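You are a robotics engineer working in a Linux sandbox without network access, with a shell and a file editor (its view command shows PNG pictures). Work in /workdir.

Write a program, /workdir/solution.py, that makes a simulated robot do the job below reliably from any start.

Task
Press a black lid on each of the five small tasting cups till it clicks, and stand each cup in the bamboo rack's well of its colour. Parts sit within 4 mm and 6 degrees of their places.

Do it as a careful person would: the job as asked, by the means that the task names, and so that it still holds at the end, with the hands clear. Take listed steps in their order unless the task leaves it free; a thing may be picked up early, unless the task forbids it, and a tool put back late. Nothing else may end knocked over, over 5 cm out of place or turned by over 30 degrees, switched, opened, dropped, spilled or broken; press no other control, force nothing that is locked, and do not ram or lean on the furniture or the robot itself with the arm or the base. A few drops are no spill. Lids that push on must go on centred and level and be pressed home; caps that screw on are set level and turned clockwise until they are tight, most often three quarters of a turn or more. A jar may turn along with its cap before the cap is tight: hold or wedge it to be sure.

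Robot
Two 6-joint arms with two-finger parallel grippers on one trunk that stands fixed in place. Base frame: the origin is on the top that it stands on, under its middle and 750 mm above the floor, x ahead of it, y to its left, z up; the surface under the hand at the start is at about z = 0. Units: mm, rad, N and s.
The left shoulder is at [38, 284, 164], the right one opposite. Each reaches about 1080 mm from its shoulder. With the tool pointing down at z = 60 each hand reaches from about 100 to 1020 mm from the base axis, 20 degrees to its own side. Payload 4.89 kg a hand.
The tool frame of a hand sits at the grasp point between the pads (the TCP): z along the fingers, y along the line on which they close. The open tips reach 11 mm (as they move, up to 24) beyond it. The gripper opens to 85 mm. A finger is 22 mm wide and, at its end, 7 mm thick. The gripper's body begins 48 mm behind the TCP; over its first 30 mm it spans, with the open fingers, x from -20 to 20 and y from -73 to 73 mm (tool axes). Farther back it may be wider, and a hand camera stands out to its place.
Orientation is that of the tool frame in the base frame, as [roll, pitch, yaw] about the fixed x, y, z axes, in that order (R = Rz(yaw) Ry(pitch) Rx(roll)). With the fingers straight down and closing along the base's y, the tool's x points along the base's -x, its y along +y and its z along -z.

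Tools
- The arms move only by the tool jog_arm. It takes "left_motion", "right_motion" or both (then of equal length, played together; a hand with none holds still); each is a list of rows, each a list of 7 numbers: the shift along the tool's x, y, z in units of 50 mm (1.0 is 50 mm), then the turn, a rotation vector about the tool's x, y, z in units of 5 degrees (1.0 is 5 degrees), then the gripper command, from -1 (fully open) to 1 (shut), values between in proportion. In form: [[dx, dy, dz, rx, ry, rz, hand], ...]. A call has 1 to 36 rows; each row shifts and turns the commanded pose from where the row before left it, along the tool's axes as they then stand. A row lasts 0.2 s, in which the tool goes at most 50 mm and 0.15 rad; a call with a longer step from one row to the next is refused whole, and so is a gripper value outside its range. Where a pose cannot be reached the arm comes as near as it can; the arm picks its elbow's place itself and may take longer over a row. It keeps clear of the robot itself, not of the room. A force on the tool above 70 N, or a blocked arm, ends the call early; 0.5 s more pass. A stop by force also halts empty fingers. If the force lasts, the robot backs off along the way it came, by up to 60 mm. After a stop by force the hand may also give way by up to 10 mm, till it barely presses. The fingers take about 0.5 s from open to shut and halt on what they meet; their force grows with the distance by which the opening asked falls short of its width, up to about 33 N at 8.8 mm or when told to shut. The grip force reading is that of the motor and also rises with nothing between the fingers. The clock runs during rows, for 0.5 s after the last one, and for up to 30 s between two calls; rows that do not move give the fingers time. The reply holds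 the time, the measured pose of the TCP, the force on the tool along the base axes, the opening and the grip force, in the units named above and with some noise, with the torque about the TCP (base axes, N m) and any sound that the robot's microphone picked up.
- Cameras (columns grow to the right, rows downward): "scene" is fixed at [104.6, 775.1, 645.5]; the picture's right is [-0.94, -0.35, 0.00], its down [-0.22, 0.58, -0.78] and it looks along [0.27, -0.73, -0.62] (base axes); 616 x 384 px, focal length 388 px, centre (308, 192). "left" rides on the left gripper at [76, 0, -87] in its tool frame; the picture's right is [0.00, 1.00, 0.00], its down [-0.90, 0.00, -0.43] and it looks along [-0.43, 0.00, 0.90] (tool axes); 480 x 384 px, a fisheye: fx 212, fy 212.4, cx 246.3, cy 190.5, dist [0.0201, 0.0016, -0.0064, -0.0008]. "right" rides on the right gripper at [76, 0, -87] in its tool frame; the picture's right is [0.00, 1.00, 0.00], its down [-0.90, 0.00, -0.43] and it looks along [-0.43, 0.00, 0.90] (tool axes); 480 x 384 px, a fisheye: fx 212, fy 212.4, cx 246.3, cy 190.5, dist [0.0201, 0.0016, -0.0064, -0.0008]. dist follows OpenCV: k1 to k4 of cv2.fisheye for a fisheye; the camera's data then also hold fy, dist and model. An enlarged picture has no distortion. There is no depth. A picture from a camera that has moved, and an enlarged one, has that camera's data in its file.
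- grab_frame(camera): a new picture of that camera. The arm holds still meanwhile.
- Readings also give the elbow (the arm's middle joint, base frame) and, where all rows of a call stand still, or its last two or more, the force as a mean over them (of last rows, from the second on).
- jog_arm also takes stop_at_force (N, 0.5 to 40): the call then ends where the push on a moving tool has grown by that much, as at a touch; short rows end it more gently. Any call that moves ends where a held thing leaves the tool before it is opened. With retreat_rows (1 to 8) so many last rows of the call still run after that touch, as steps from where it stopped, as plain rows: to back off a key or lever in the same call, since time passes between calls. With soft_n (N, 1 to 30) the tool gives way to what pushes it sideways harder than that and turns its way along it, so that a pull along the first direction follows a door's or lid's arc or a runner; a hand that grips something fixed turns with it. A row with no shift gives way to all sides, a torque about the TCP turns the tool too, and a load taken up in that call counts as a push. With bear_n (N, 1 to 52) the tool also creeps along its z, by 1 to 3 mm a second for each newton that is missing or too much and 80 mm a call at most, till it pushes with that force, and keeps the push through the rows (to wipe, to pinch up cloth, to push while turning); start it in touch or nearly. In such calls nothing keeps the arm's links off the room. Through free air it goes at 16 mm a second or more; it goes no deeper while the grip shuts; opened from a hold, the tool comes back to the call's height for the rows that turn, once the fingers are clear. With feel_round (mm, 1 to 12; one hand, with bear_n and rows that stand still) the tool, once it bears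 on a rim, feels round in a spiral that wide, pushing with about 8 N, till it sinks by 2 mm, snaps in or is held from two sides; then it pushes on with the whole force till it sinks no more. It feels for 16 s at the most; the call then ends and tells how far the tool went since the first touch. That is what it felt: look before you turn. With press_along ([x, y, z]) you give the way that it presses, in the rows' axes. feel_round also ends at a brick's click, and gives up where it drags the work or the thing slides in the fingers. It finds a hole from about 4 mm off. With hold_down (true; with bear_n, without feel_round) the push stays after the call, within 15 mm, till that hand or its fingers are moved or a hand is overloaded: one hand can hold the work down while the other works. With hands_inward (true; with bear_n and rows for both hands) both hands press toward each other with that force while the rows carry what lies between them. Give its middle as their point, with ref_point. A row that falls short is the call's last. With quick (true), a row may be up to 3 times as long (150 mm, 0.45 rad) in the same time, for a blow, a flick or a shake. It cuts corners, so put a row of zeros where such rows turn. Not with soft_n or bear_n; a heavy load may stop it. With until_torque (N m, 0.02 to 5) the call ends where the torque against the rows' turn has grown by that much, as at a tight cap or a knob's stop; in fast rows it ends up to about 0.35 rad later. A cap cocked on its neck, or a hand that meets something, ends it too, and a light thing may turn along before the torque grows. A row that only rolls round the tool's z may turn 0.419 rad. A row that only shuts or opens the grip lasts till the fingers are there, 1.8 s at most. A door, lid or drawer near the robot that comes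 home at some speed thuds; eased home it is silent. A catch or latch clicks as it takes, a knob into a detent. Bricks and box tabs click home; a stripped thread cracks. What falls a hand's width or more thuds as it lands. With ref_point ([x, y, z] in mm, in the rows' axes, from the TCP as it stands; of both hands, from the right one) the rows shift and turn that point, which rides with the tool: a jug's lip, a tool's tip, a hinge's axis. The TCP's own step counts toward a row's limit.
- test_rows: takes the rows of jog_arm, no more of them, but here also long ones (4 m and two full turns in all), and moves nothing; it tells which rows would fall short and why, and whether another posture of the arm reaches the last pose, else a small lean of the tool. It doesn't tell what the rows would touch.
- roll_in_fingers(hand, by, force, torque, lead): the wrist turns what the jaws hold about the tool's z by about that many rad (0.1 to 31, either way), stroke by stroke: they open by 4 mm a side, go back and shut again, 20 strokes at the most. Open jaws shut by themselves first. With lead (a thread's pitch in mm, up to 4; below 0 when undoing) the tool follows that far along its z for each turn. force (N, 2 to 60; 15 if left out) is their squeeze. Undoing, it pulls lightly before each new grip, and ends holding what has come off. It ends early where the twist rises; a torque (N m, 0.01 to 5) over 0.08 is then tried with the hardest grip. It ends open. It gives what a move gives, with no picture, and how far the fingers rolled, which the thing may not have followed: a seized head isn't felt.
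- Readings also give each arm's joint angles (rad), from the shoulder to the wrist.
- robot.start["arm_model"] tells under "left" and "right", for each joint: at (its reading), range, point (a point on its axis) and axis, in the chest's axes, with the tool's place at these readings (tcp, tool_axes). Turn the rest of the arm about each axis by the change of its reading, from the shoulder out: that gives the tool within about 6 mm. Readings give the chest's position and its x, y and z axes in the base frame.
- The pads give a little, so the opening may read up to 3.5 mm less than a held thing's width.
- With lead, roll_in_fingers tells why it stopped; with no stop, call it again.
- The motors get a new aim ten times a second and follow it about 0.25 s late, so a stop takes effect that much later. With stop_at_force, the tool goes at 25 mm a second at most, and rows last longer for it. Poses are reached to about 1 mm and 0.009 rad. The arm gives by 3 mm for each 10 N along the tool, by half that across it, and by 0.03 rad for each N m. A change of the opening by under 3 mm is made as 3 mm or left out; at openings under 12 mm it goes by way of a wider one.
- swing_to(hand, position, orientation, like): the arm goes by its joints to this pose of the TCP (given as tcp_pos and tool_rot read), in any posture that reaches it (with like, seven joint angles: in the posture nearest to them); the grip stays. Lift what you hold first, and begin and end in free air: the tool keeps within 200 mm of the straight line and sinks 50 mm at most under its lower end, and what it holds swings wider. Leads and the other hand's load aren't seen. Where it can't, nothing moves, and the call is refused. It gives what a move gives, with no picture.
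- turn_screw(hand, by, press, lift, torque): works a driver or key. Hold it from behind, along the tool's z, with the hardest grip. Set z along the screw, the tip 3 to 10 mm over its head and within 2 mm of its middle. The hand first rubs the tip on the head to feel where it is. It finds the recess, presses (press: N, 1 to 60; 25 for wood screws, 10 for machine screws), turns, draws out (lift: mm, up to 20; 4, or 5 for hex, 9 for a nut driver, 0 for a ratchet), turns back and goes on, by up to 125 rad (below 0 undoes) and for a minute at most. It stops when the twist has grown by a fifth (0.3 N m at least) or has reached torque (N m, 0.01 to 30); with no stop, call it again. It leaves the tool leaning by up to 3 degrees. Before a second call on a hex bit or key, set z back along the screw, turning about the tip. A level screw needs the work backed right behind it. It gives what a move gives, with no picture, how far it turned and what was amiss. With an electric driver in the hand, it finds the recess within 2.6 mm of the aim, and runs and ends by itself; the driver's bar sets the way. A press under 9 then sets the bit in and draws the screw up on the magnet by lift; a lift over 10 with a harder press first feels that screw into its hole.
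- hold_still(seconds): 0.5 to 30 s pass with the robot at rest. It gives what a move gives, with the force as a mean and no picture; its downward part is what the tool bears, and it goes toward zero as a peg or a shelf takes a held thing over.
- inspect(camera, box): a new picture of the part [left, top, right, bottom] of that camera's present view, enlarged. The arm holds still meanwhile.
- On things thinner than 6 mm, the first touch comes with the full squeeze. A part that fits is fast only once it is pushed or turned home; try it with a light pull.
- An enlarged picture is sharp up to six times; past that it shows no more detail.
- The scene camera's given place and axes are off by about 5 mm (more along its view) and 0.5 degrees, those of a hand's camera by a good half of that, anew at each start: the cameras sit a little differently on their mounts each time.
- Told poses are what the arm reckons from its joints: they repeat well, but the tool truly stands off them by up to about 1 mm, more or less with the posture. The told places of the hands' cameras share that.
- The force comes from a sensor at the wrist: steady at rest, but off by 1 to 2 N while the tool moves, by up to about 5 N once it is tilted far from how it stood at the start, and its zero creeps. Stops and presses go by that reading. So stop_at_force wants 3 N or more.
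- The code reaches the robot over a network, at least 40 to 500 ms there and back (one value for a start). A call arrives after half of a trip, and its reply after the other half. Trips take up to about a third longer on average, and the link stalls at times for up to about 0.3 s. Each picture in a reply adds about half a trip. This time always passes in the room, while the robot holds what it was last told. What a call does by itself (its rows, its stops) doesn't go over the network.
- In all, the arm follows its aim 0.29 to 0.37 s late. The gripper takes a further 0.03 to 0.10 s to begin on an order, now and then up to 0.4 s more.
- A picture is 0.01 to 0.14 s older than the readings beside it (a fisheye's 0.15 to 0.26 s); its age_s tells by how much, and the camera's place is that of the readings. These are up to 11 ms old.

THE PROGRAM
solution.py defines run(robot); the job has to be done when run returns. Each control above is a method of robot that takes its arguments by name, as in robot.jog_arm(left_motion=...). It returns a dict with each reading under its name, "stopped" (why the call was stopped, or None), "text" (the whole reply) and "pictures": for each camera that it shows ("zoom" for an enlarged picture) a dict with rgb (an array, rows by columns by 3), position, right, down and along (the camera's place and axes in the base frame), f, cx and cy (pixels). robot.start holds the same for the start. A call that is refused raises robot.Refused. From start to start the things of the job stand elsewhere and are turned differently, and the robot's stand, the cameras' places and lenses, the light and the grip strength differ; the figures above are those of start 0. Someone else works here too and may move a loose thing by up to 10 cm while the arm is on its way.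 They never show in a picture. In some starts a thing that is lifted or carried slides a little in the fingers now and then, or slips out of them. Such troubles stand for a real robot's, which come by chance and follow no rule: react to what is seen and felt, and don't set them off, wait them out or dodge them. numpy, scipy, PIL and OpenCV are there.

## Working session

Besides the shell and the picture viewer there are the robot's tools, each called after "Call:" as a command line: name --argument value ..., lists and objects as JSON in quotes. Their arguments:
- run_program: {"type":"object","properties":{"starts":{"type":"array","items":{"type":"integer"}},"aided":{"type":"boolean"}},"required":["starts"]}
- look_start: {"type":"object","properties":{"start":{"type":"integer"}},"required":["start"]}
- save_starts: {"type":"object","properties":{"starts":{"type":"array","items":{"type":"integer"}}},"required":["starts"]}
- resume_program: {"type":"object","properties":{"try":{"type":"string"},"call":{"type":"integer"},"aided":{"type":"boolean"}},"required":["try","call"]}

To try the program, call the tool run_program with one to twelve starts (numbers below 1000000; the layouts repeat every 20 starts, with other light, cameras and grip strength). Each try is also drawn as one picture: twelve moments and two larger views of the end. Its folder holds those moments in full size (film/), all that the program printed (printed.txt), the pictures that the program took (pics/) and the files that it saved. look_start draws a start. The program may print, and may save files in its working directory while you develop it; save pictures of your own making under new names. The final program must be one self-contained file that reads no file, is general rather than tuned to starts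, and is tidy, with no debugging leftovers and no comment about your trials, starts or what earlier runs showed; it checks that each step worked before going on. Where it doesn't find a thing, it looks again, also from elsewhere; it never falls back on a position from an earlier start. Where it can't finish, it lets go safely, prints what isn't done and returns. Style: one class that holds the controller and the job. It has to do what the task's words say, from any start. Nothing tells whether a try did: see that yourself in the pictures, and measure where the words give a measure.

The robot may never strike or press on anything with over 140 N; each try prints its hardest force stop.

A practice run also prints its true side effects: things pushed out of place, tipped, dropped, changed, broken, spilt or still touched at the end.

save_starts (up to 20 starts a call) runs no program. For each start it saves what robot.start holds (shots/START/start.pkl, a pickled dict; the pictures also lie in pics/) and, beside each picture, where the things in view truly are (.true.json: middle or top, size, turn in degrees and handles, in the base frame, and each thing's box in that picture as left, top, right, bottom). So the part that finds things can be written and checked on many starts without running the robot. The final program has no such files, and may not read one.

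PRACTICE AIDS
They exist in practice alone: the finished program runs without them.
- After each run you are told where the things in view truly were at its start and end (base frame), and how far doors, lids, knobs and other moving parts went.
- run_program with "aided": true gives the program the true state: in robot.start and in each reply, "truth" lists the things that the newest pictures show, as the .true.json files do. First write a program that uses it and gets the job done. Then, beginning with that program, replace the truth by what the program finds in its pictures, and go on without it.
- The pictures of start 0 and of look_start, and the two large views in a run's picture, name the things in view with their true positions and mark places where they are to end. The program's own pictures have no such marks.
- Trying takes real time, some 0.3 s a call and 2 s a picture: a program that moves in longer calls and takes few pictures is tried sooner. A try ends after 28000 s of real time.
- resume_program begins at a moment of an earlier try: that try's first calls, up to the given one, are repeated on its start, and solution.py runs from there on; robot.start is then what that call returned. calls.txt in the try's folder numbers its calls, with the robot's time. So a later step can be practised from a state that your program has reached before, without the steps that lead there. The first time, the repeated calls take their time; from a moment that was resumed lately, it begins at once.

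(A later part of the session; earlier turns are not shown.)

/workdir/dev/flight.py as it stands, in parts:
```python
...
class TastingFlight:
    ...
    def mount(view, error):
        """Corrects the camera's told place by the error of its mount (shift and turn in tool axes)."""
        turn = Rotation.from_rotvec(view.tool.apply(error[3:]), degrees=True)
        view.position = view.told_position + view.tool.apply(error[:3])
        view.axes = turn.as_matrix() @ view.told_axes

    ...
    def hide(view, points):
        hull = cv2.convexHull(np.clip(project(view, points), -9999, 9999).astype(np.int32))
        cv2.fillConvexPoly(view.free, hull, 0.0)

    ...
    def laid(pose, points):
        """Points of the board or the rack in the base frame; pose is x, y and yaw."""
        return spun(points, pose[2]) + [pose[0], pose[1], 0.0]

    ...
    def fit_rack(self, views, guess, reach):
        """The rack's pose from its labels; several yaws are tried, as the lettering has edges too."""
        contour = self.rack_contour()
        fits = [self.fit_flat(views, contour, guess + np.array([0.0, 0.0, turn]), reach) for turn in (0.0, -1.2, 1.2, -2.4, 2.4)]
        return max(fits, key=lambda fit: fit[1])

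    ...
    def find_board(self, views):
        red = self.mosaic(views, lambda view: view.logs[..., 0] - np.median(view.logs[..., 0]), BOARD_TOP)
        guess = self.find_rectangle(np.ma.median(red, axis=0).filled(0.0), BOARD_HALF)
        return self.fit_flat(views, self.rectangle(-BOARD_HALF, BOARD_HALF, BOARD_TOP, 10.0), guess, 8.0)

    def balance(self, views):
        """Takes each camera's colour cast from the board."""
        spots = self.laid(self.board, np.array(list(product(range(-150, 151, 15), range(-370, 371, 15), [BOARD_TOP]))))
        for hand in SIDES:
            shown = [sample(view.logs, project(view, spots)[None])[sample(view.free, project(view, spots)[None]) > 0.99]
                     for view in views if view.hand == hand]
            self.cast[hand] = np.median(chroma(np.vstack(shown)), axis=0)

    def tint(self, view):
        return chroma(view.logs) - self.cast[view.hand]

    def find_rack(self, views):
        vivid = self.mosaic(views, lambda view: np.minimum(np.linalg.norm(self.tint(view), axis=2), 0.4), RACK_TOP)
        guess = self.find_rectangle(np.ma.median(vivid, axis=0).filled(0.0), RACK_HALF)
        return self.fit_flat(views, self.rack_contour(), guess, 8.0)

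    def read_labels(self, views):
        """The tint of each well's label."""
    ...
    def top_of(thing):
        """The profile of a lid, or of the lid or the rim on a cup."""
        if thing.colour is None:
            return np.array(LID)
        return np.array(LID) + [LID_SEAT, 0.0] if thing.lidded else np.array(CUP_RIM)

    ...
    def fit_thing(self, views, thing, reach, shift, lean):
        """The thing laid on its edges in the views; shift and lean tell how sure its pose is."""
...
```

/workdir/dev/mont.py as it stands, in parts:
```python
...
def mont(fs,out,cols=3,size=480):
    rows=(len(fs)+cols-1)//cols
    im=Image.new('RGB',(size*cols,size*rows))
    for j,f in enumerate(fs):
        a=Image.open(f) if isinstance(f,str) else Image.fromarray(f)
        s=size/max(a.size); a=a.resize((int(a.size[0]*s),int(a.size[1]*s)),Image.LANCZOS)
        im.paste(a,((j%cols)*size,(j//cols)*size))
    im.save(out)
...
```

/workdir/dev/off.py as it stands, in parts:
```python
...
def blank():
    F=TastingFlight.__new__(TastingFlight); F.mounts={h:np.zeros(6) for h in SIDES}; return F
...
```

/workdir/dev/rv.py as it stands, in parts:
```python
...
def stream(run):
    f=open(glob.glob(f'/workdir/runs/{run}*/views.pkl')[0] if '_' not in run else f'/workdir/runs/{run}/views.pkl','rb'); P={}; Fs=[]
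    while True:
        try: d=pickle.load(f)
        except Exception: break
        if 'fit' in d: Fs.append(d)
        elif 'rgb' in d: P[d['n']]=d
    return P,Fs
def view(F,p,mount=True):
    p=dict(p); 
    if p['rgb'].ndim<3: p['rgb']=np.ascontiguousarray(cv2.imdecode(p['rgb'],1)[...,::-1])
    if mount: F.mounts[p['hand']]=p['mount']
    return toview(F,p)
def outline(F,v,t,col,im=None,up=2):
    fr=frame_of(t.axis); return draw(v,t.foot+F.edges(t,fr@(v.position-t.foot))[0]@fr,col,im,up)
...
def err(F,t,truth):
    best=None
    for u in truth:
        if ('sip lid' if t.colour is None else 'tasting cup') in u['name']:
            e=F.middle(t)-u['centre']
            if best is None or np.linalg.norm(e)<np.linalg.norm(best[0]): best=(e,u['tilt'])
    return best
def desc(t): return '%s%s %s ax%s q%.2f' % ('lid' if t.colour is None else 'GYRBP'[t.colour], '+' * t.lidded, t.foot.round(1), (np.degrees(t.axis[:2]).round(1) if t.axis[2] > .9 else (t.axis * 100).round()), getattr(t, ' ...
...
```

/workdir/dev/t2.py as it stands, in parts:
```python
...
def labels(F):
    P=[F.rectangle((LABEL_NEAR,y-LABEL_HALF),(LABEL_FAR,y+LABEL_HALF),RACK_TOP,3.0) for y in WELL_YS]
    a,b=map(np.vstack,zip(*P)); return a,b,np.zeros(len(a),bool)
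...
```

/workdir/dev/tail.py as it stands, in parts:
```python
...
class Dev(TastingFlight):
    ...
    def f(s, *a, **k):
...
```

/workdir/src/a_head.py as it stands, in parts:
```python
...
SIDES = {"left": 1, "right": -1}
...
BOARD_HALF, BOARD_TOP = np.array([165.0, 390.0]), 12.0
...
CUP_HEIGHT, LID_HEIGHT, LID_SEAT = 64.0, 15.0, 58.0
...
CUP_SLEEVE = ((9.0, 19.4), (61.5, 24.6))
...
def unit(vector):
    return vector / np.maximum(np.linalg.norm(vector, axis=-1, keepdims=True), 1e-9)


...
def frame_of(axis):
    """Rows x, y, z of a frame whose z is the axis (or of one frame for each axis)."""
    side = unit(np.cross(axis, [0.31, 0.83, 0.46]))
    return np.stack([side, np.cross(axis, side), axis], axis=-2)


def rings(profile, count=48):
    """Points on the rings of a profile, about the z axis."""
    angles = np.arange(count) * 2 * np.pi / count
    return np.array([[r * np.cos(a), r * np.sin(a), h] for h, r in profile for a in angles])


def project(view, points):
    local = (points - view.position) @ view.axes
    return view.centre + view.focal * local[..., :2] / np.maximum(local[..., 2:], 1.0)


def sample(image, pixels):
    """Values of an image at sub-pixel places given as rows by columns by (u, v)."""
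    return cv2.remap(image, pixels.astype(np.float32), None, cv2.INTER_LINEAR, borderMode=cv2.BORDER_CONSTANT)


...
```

View /workdir/runs/015_start14/film.png

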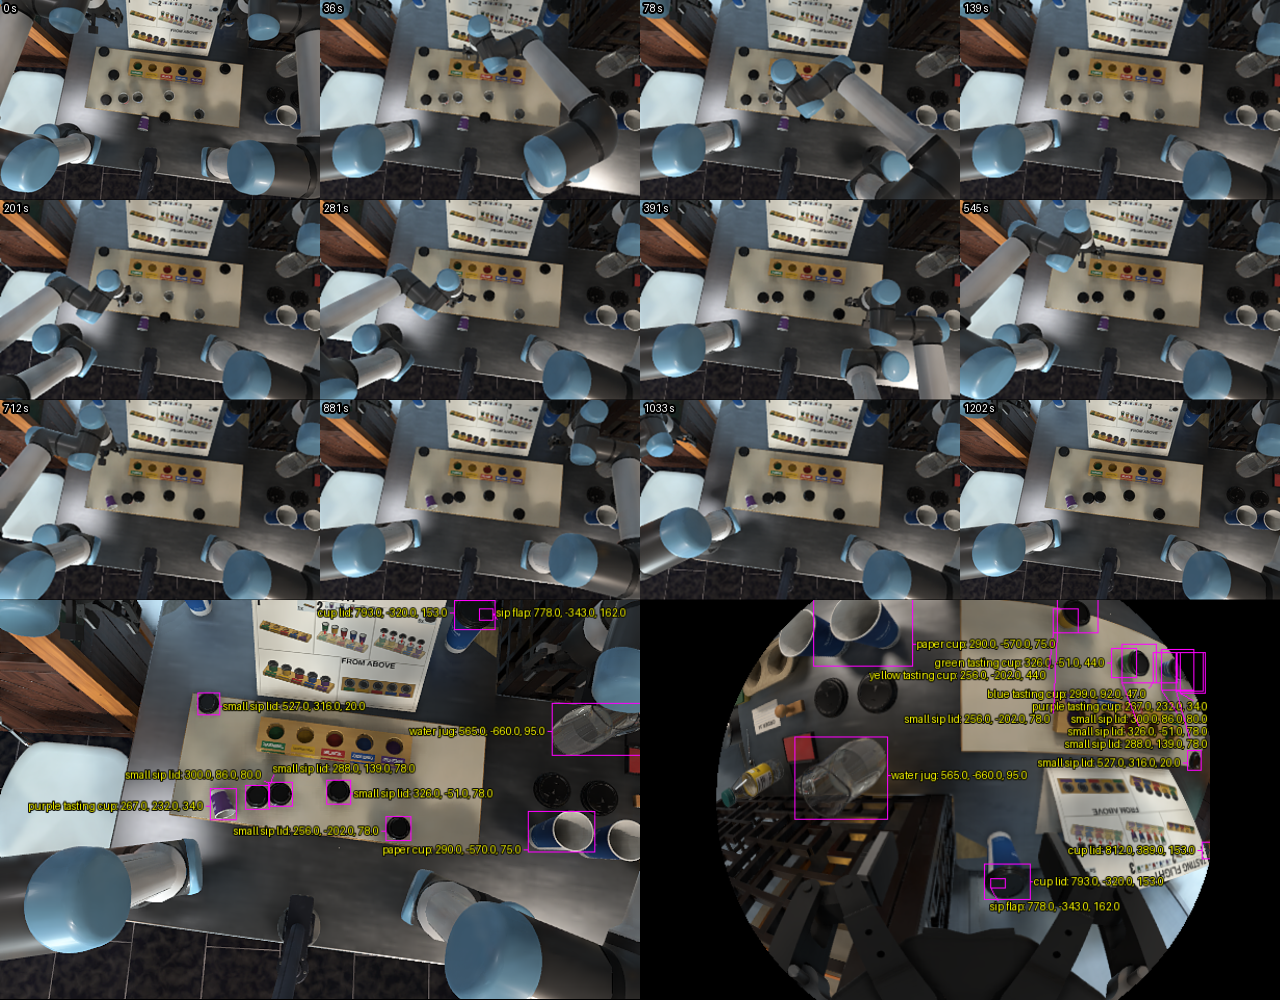

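```bash
cd /workdir/dev && L(){ awk -v a=$2 -v b=$3 '$1>=a && $1<=b' ../runs/$1/log.txt | cut -c1-200; }; L 015_start14 610 780 | grep examine | cut -c1-130; cat > t11.py <<'EOF'
from rv import *
import rv
F=blank(); ims=[]
for run,n,w in (('015_start4',52,0),('015_start4',53,-1),('015_start14',30,None),('015_start14',31,None),('015_start14',132,0),('015_start14',135,0)):
    P,Fs=stream(run); v=view(F,P[n]); im=cv2.resize(v.rgb,None,fx=2,fy=2,interpolation=cv2.INTER_CUBIC)
    im=(255*(im/255.)**0.7*np.where(cv2.resize(v.free,None,fx=2,fy=2)[...,None]>0,1,.8)).astype(np.uint8)
    fs=[f for f in Fs if n in f['fit']]; f=max(fs,key=lambda f:f['out']['quality']) if w is None else fs[w]
    ims.append(outline(F,v,Record(**f['out']),(0,255,0),im))
mont(ims,'/workdir/pics/a.png',3,480)
EOF
python3 t11.py
```

```text
 640.5    examine p156 G+ [324.9 -49.9  12.6] ax[-0.1 -0.1] q0.64 err[-1.2  1.   0.6] t0 [26 30 22 20 14 17 10 13] 
 646.7    examine p158 Y+ [ 255.1 -200.4   12.6] ax[ 0.5 -0.7] q0.68 err[-0.6  1.2  0.6] t0 [25 24 22 23 24 27 19 24] 
 653.6    examine p160 None  [14 14] 
 663.8    examine p162 None  [ 6  7  8 11  6  8  7  7] 
 670.9    examine p164 B+ [299.8  94.2  13.7] ax[ 2.  -3.3] q0.49 err[ 0.9 -1.6 -0.4] t5 [24 23 24 23 19 19 14 14] 
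 677.4    examine p166 P [293.9 248.6  32.2] ax[-84. -53.  11.] q0.51 err[-0.2 -0.3  1.7] t83 [15 20 23 27 13 15 12 12] 
 685.0    examine p168 lid [527.2 315.2  12.9] ax[-0.5  0.8] q0.68 err[ 0.2 -0.7  0.4] t0 [69 68 36 36] 
 693.5    examine p170 None  [11 10 11 12] 
 699.2    examine p172 None  [13 20 17 18] 
 705.4    examine p174 None  [ 8 10 10 10] 
 714.5    examine p176 None  [14 17 18 17] 
 724.5    examine p178 None  [18 21 16 23] 
 730.0    examine p180 None  [10 10 11 10] 
 735.9    examine p182 None  [12 12 12 14] 
 742.9    examine p184 None  [21 22 23 22] 
 749.6    examine p186 None  [11 11 11 13] 
 755.0    examine p188 None  [13 11 11 11] 
 763.5    examine p190 None  [8 9 9 8] 
 769.4    examine p192 None  [9 6 6 7] 
 776.1    examine p194 None  [18 16 18 19] 
```

View /workdir/pics/a.png

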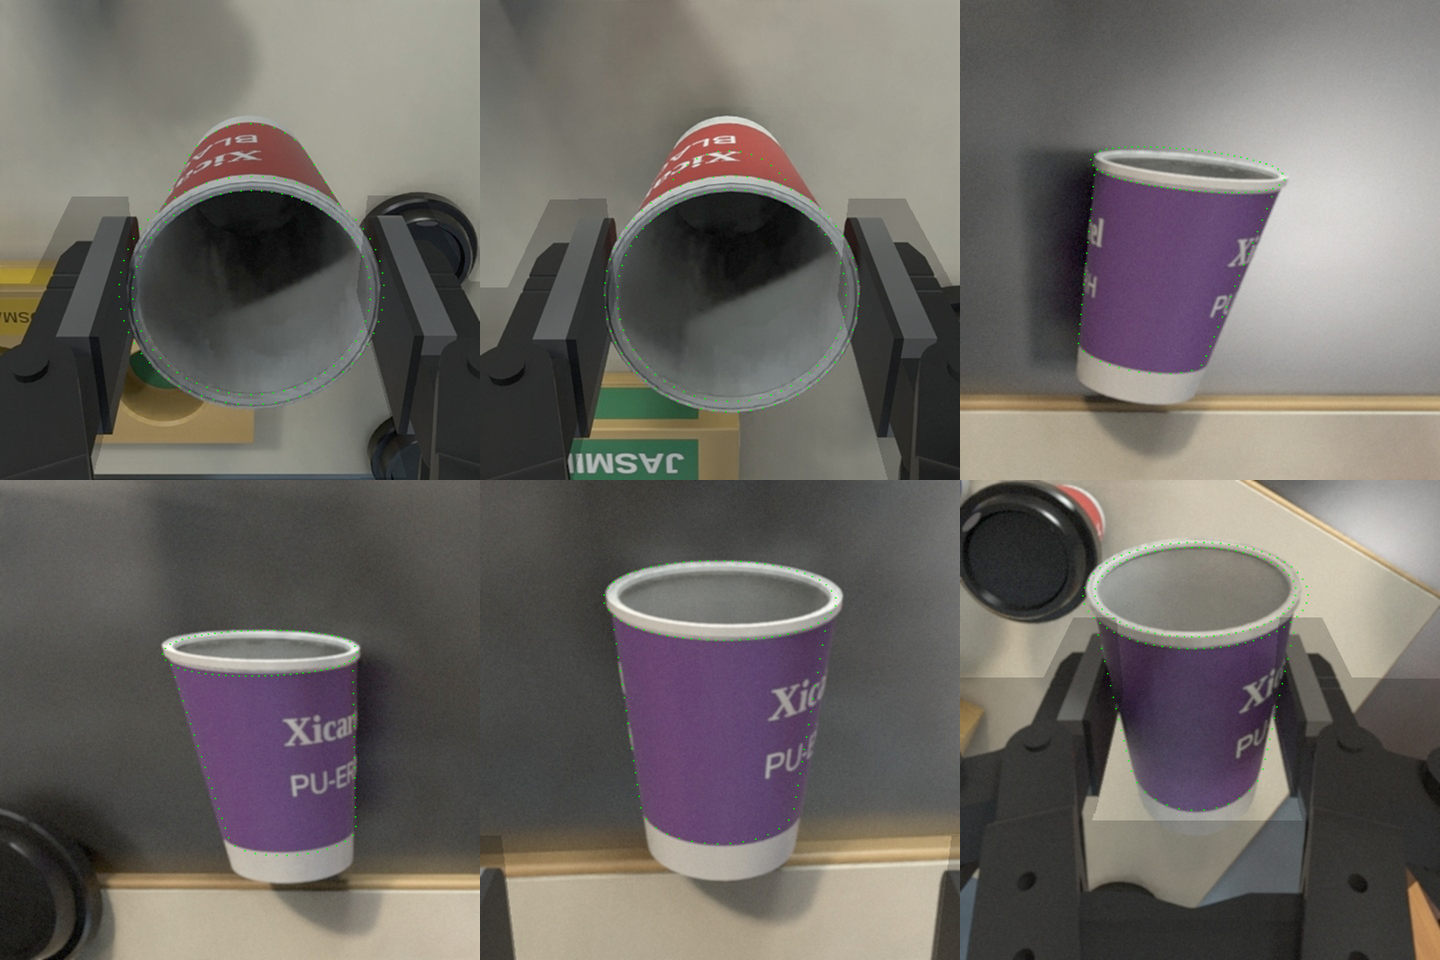

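```bash
cd /workdir/dev && cat > t12.py <<'EOF'
from rv import *
import glob,time
def prep(run):
    P,Fs=stream(run); F=blank(); F.cast={}
    V=[view(F,P[i]) for i in range(12)]; ms={P[n]['hand']:P[n]['mount'] for n in sorted(P)}
    for v in V: F.mount(v,ms[v.hand])
    F.board,_=F.find_board(V); F.balance(V); F.rack,_=F.find_rack(V)
    C=[view(F,P[i]) for i in range(12,20)]
    for v in C: F.mount(v,ms[v.hand])
    F.rack=F.fit_rack(C[:1],F.rack,6.)[0]; F.labels=F.read_labels(C)
    return F,P,Fs
if __name__=='__main__':
  for run in sys.argv[1:]:
    F,P,Fs=prep(run); G={}
    for f in Fs:
        if f['by']=='examine' and f['args'][0]==3: G.setdefault(tuple(f['fit']),[]).append(f['out'])
    print(run,np.degrees(np.arctan2(*F.labels.T[::-1])).round())
    for k,gs in list(G.items())[:24]:
        V=[view(F,P[n]) for n in k]; T=[Record(**g) for g in gs]
        if T[0].colour is None and k[0]>36: continue
        q2=[np.mean([F.fit_thing([v],t,2.5,(2,2,2.),2.).quality for v in V]) for t in T]
        i=int(np.argmax(q2)); b=T[i]; e=np.linalg.norm(err(F,b,P[k[0]]['truth'])[0]) if err(F,b,P[k[0]]['truth']) else 99
        hue=''
        if b.colour is not None and e<5:
            pts=rings([(h,np.interp(h,*zip(*CUP_SLEEVE))) for h in range(12,57,4)],36)@frame_of(b.axis); nr=unit(pts-np.outer(pts@b.axis,b.axis)); ts=[]
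            for v in V:
                sh=Record(**{**vars(v),'free':v.free.copy()}); F.hide(sh,b.foot+rings(F.top_of(b))@frame_of(b.axis)); px=project(v,b.foot+pts)[None]
                ok=(sample(sh.free,px)[0]>.99)&(nr@unit(v.position-b.foot)>.15); ts.append(sample(F.tint(v),px)[0][ok])
            ts=np.vstack(ts); m=np.median(ts,axis=0); hue='n%d hue %.0f sat %.2f'%(len(ts),np.degrees(np.arctan2(m[1],m[0])),np.linalg.norm(m))
        print('  ',k[0],desc(b)[:4],'e%.0f'%e,'q %.2f -> %.2f'%(b.quality,q2[i]),'next %.2f -> %.2f'%(sorted([t.quality for t in T]+[0])[-2],sorted(q2+[0])[-2]),hue)
EOF
python3 t12.py 015_start14 015_start11
```

```text
015_start14 [-173.   81.   29. -114.  -66.]
   20 G [3 e1 q 0.77 -> 0.80 next 0.32 -> 0.35 n320 hue 179 sat 0.26
   22 Y [  e2 q 0.80 -> 0.85 next 0.37 -> 0.37 n263 hue 80 sat 0.56
   24 R [2 e2 q 0.64 -> 0.69 next 0.28 -> 0.33 n316 hue 26 sat 0.54
   26 B [5 e294 q 0.11 -> 0.20 next 0.11 -> 0.13 
   28 B [2 e1 q 0.67 -> 0.75 next 0.28 -> 0.31 n315 hue -112 sat 0.59
   30 P [2 e2 q 0.41 -> 0.78 next 0.34 -> 0.40 n396 hue -63 sat 0.50
   32 lid  e1 q 0.68 -> 0.76 next 0.35 -> 0.39 
   34 lid  e0 q 0.57 -> 0.72 next 0.34 -> 0.39 
   36 lid  e1 q 0.70 -> 0.73 next 0.35 -> 0.38 
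   90 G+ [ e2 q 0.64 -> 0.74 next 0.41 -> 0.47 n211 hue 179 sat 0.26
   92 Y+ [ e2 q 0.61 -> 0.74 next 0.47 -> 0.58 n128 hue 79 sat 0.55
   94 R [4 e329 q 0.10 -> 0.12 next 0.11 -> 0.10 
   96 R+ [ e143 q 0.13 -> 0.14 next 0.00 -> 0.00 
   98 B [5 e292 q 0.14 -> 0.17 next 0.13 -> 0.13 
   100 B+ [ e1 q 0.55 -> 0.64 next 0.47 -> 0.49 n210 hue -111 sat 0.54
   102 P [2 e4 q 0.49 -> 0.69 next 0.32 -> 0.40 n408 hue -62 sat 0.50
015_start11 [-174.   81.   29. -114.  -67.]
   20 G [3 e0 q 0.76 -> 0.85 next 0.32 -> 0.36 n322 hue -177 sat 0.33
   22 Y [  e2 q 0.72 -> 0.83 next 0.33 -> 0.32 n294 hue 79 sat 0.57
   24 R [2 e2 q 0.67 -> 0.81 next 0.29 -> 0.33 n320 hue 29 sat 0.51
   26 B [2 e1 q 0.54 -> 0.81 next 0.31 -> 0.36 n384 hue -117 sat 0.85
   28 P [2 e1 q 0.80 -> 0.82 next 0.36 -> 0.42 n312 hue -72 sat 0.41
   30 lid  e3 q 0.64 -> 0.80 next 0.33 -> 0.40 
   32 lid  e2 q 0.77 -> 0.78 next 0.37 -> 0.39 
   34 lid  e1 q 0.80 -> 0.84 next 0.42 -> 0.45 
   36 lid  e1 q 0.80 -> 0.82 next 0.43 -> 0.45 
   63 G [3 e0 q 0.75 -> 0.85 next 0.35 -> 0.37 n321 hue -176 sat 0.33
   65 Y [  e2 q 0.81 -> 0.84 next 0.30 -> 0.34 n294 hue 79 sat 0.56
   67 R [2 e2 q 0.64 -> 0.79 next 0.31 -> 0.33 n320 hue 29 sat 0.51
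   69 B [3 e1 q 0.67 -> 0.73 next 0.25 -> 0.27 n384 hue -117 sat 0.80
   71 P [2 e1 q 0.86 -> 0.81 next 0.35 -> 0.36 n315 hue -72 sat 0.41
   99 G [3 e0 q 0.77 -> 0.84 next 0.33 -> 0.35 n319 hue -177 sat 0.33
   101 Y [  e2 q 0.74 -> 0.79 next 0.32 -> 0.38 n295 hue 79 sat 0.56
   103 R [2 e2 q 0.58 -> 0.79 next 0.28 -> 0.33 n320 hue 29 sat 0.50
   105 B [3 e1 q 0.62 -> 0.77 next 0.31 -> 0.33 n384 hue -117 sat 0.80
```

```bash
cd /workdir/dev && cat > t13.py <<'EOF'
from t12 import *
import collections
R=collections.defaultdict(list)
for run in ('013_start1','014_start0','014_start2','015_start11','015_start14','015_start19','015_start4'):
    F,P,Fs=prep(run); W={}
    spots=F.laid(F.board,np.array(list(product(range(-150,151,15),range(-370,371,15),[BOARD_TOP]))))
    for h in SIDES:
        V=[view(F,P[i]) for i in range(12) if P[i]['hand']==h]
        W[h]=np.median(np.vstack([sample(v.logs,project(v,spots)[None])[sample(v.free,project(v,spots)[None])>.99] for v in V]).mean(1))
    G={}
    for f in Fs:
        if f['by']=='examine' and f['args'][0]==3: G.setdefault(tuple(f['fit']),[]).append(f['out'])
    for k,gs in G.items():
        b=Record(**max(gs,key=lambda g:g['quality']))
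        if b.quality<.45: continue
        V=[view(F,P[n]) for n in k]; fr=frame_of(b.axis)
        prof=[(63.3,25.2)] if b.colour is not None and not b.lidded else np.array([(8.2,25.6),(15,20.5),(3,28)])+[0 if b.colour is None else LID_SEAT,0]
        s=np.median([sample(v.logs,project(v,b.foot+rings(prof)@fr)[None]).mean(2)-W[v.hand] for v in V])
        R[run,('lid' if b.colour is None else 'cup+' if b.lidded else 'bare')].append(s)
for k,v in R.items(): print(k,len(v),np.round([min(v),np.median(v),max(v)],2))
EOF
python3 t13.py
```

```text
('013_start1', 'bare') 10 [0.24 0.36 0.41]
('013_start1', 'lid') 10 [-1.59 -1.49 -1.4 ]
('013_start1', 'cup+') 5 [-1.45 -1.4  -1.35]
('014_start0', 'bare') 7 [0.22 0.32 0.37]
('014_start0', 'lid') 7 [-1.66 -1.41 -1.19]
('014_start0', 'cup+') 8 [-1.66 -1.43 -1.37]
('014_start2', 'bare') 10 [0.26 0.39 0.44]
('014_start2', 'lid') 10 [-1.54 -1.39 -1.32]
('014_start2', 'cup+') 5 [-1.44 -1.35 -1.32]
('015_start11', 'bare') 19 [0.1  0.38 0.47]
('015_start11', 'lid') 19 [-1.42 -1.33 -1.21]
('015_start11', 'cup+') 6 [-1.49 -1.36 -1.3 ]
('015_start14', 'bare') 9 [-1.56  0.35  0.57]
('015_start14', 'lid') 9 [-1.45 -1.26 -1.21]
('015_start14', 'cup+') 10 [-1.65 -1.32 -1.27]
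('015_start19', 'bare') 25 [0.08 0.22 0.44]
('015_start19', 'lid') 25 [-1.54 -1.36 -1.09]
('015_start4', 'bare') 10 [0.16 0.35 0.39]
('015_start4', 'lid') 10 [-1.49 -1.37 -1.15]
('015_start4', 'cup+') 5 [-1.4  -1.37 -1.32]
```

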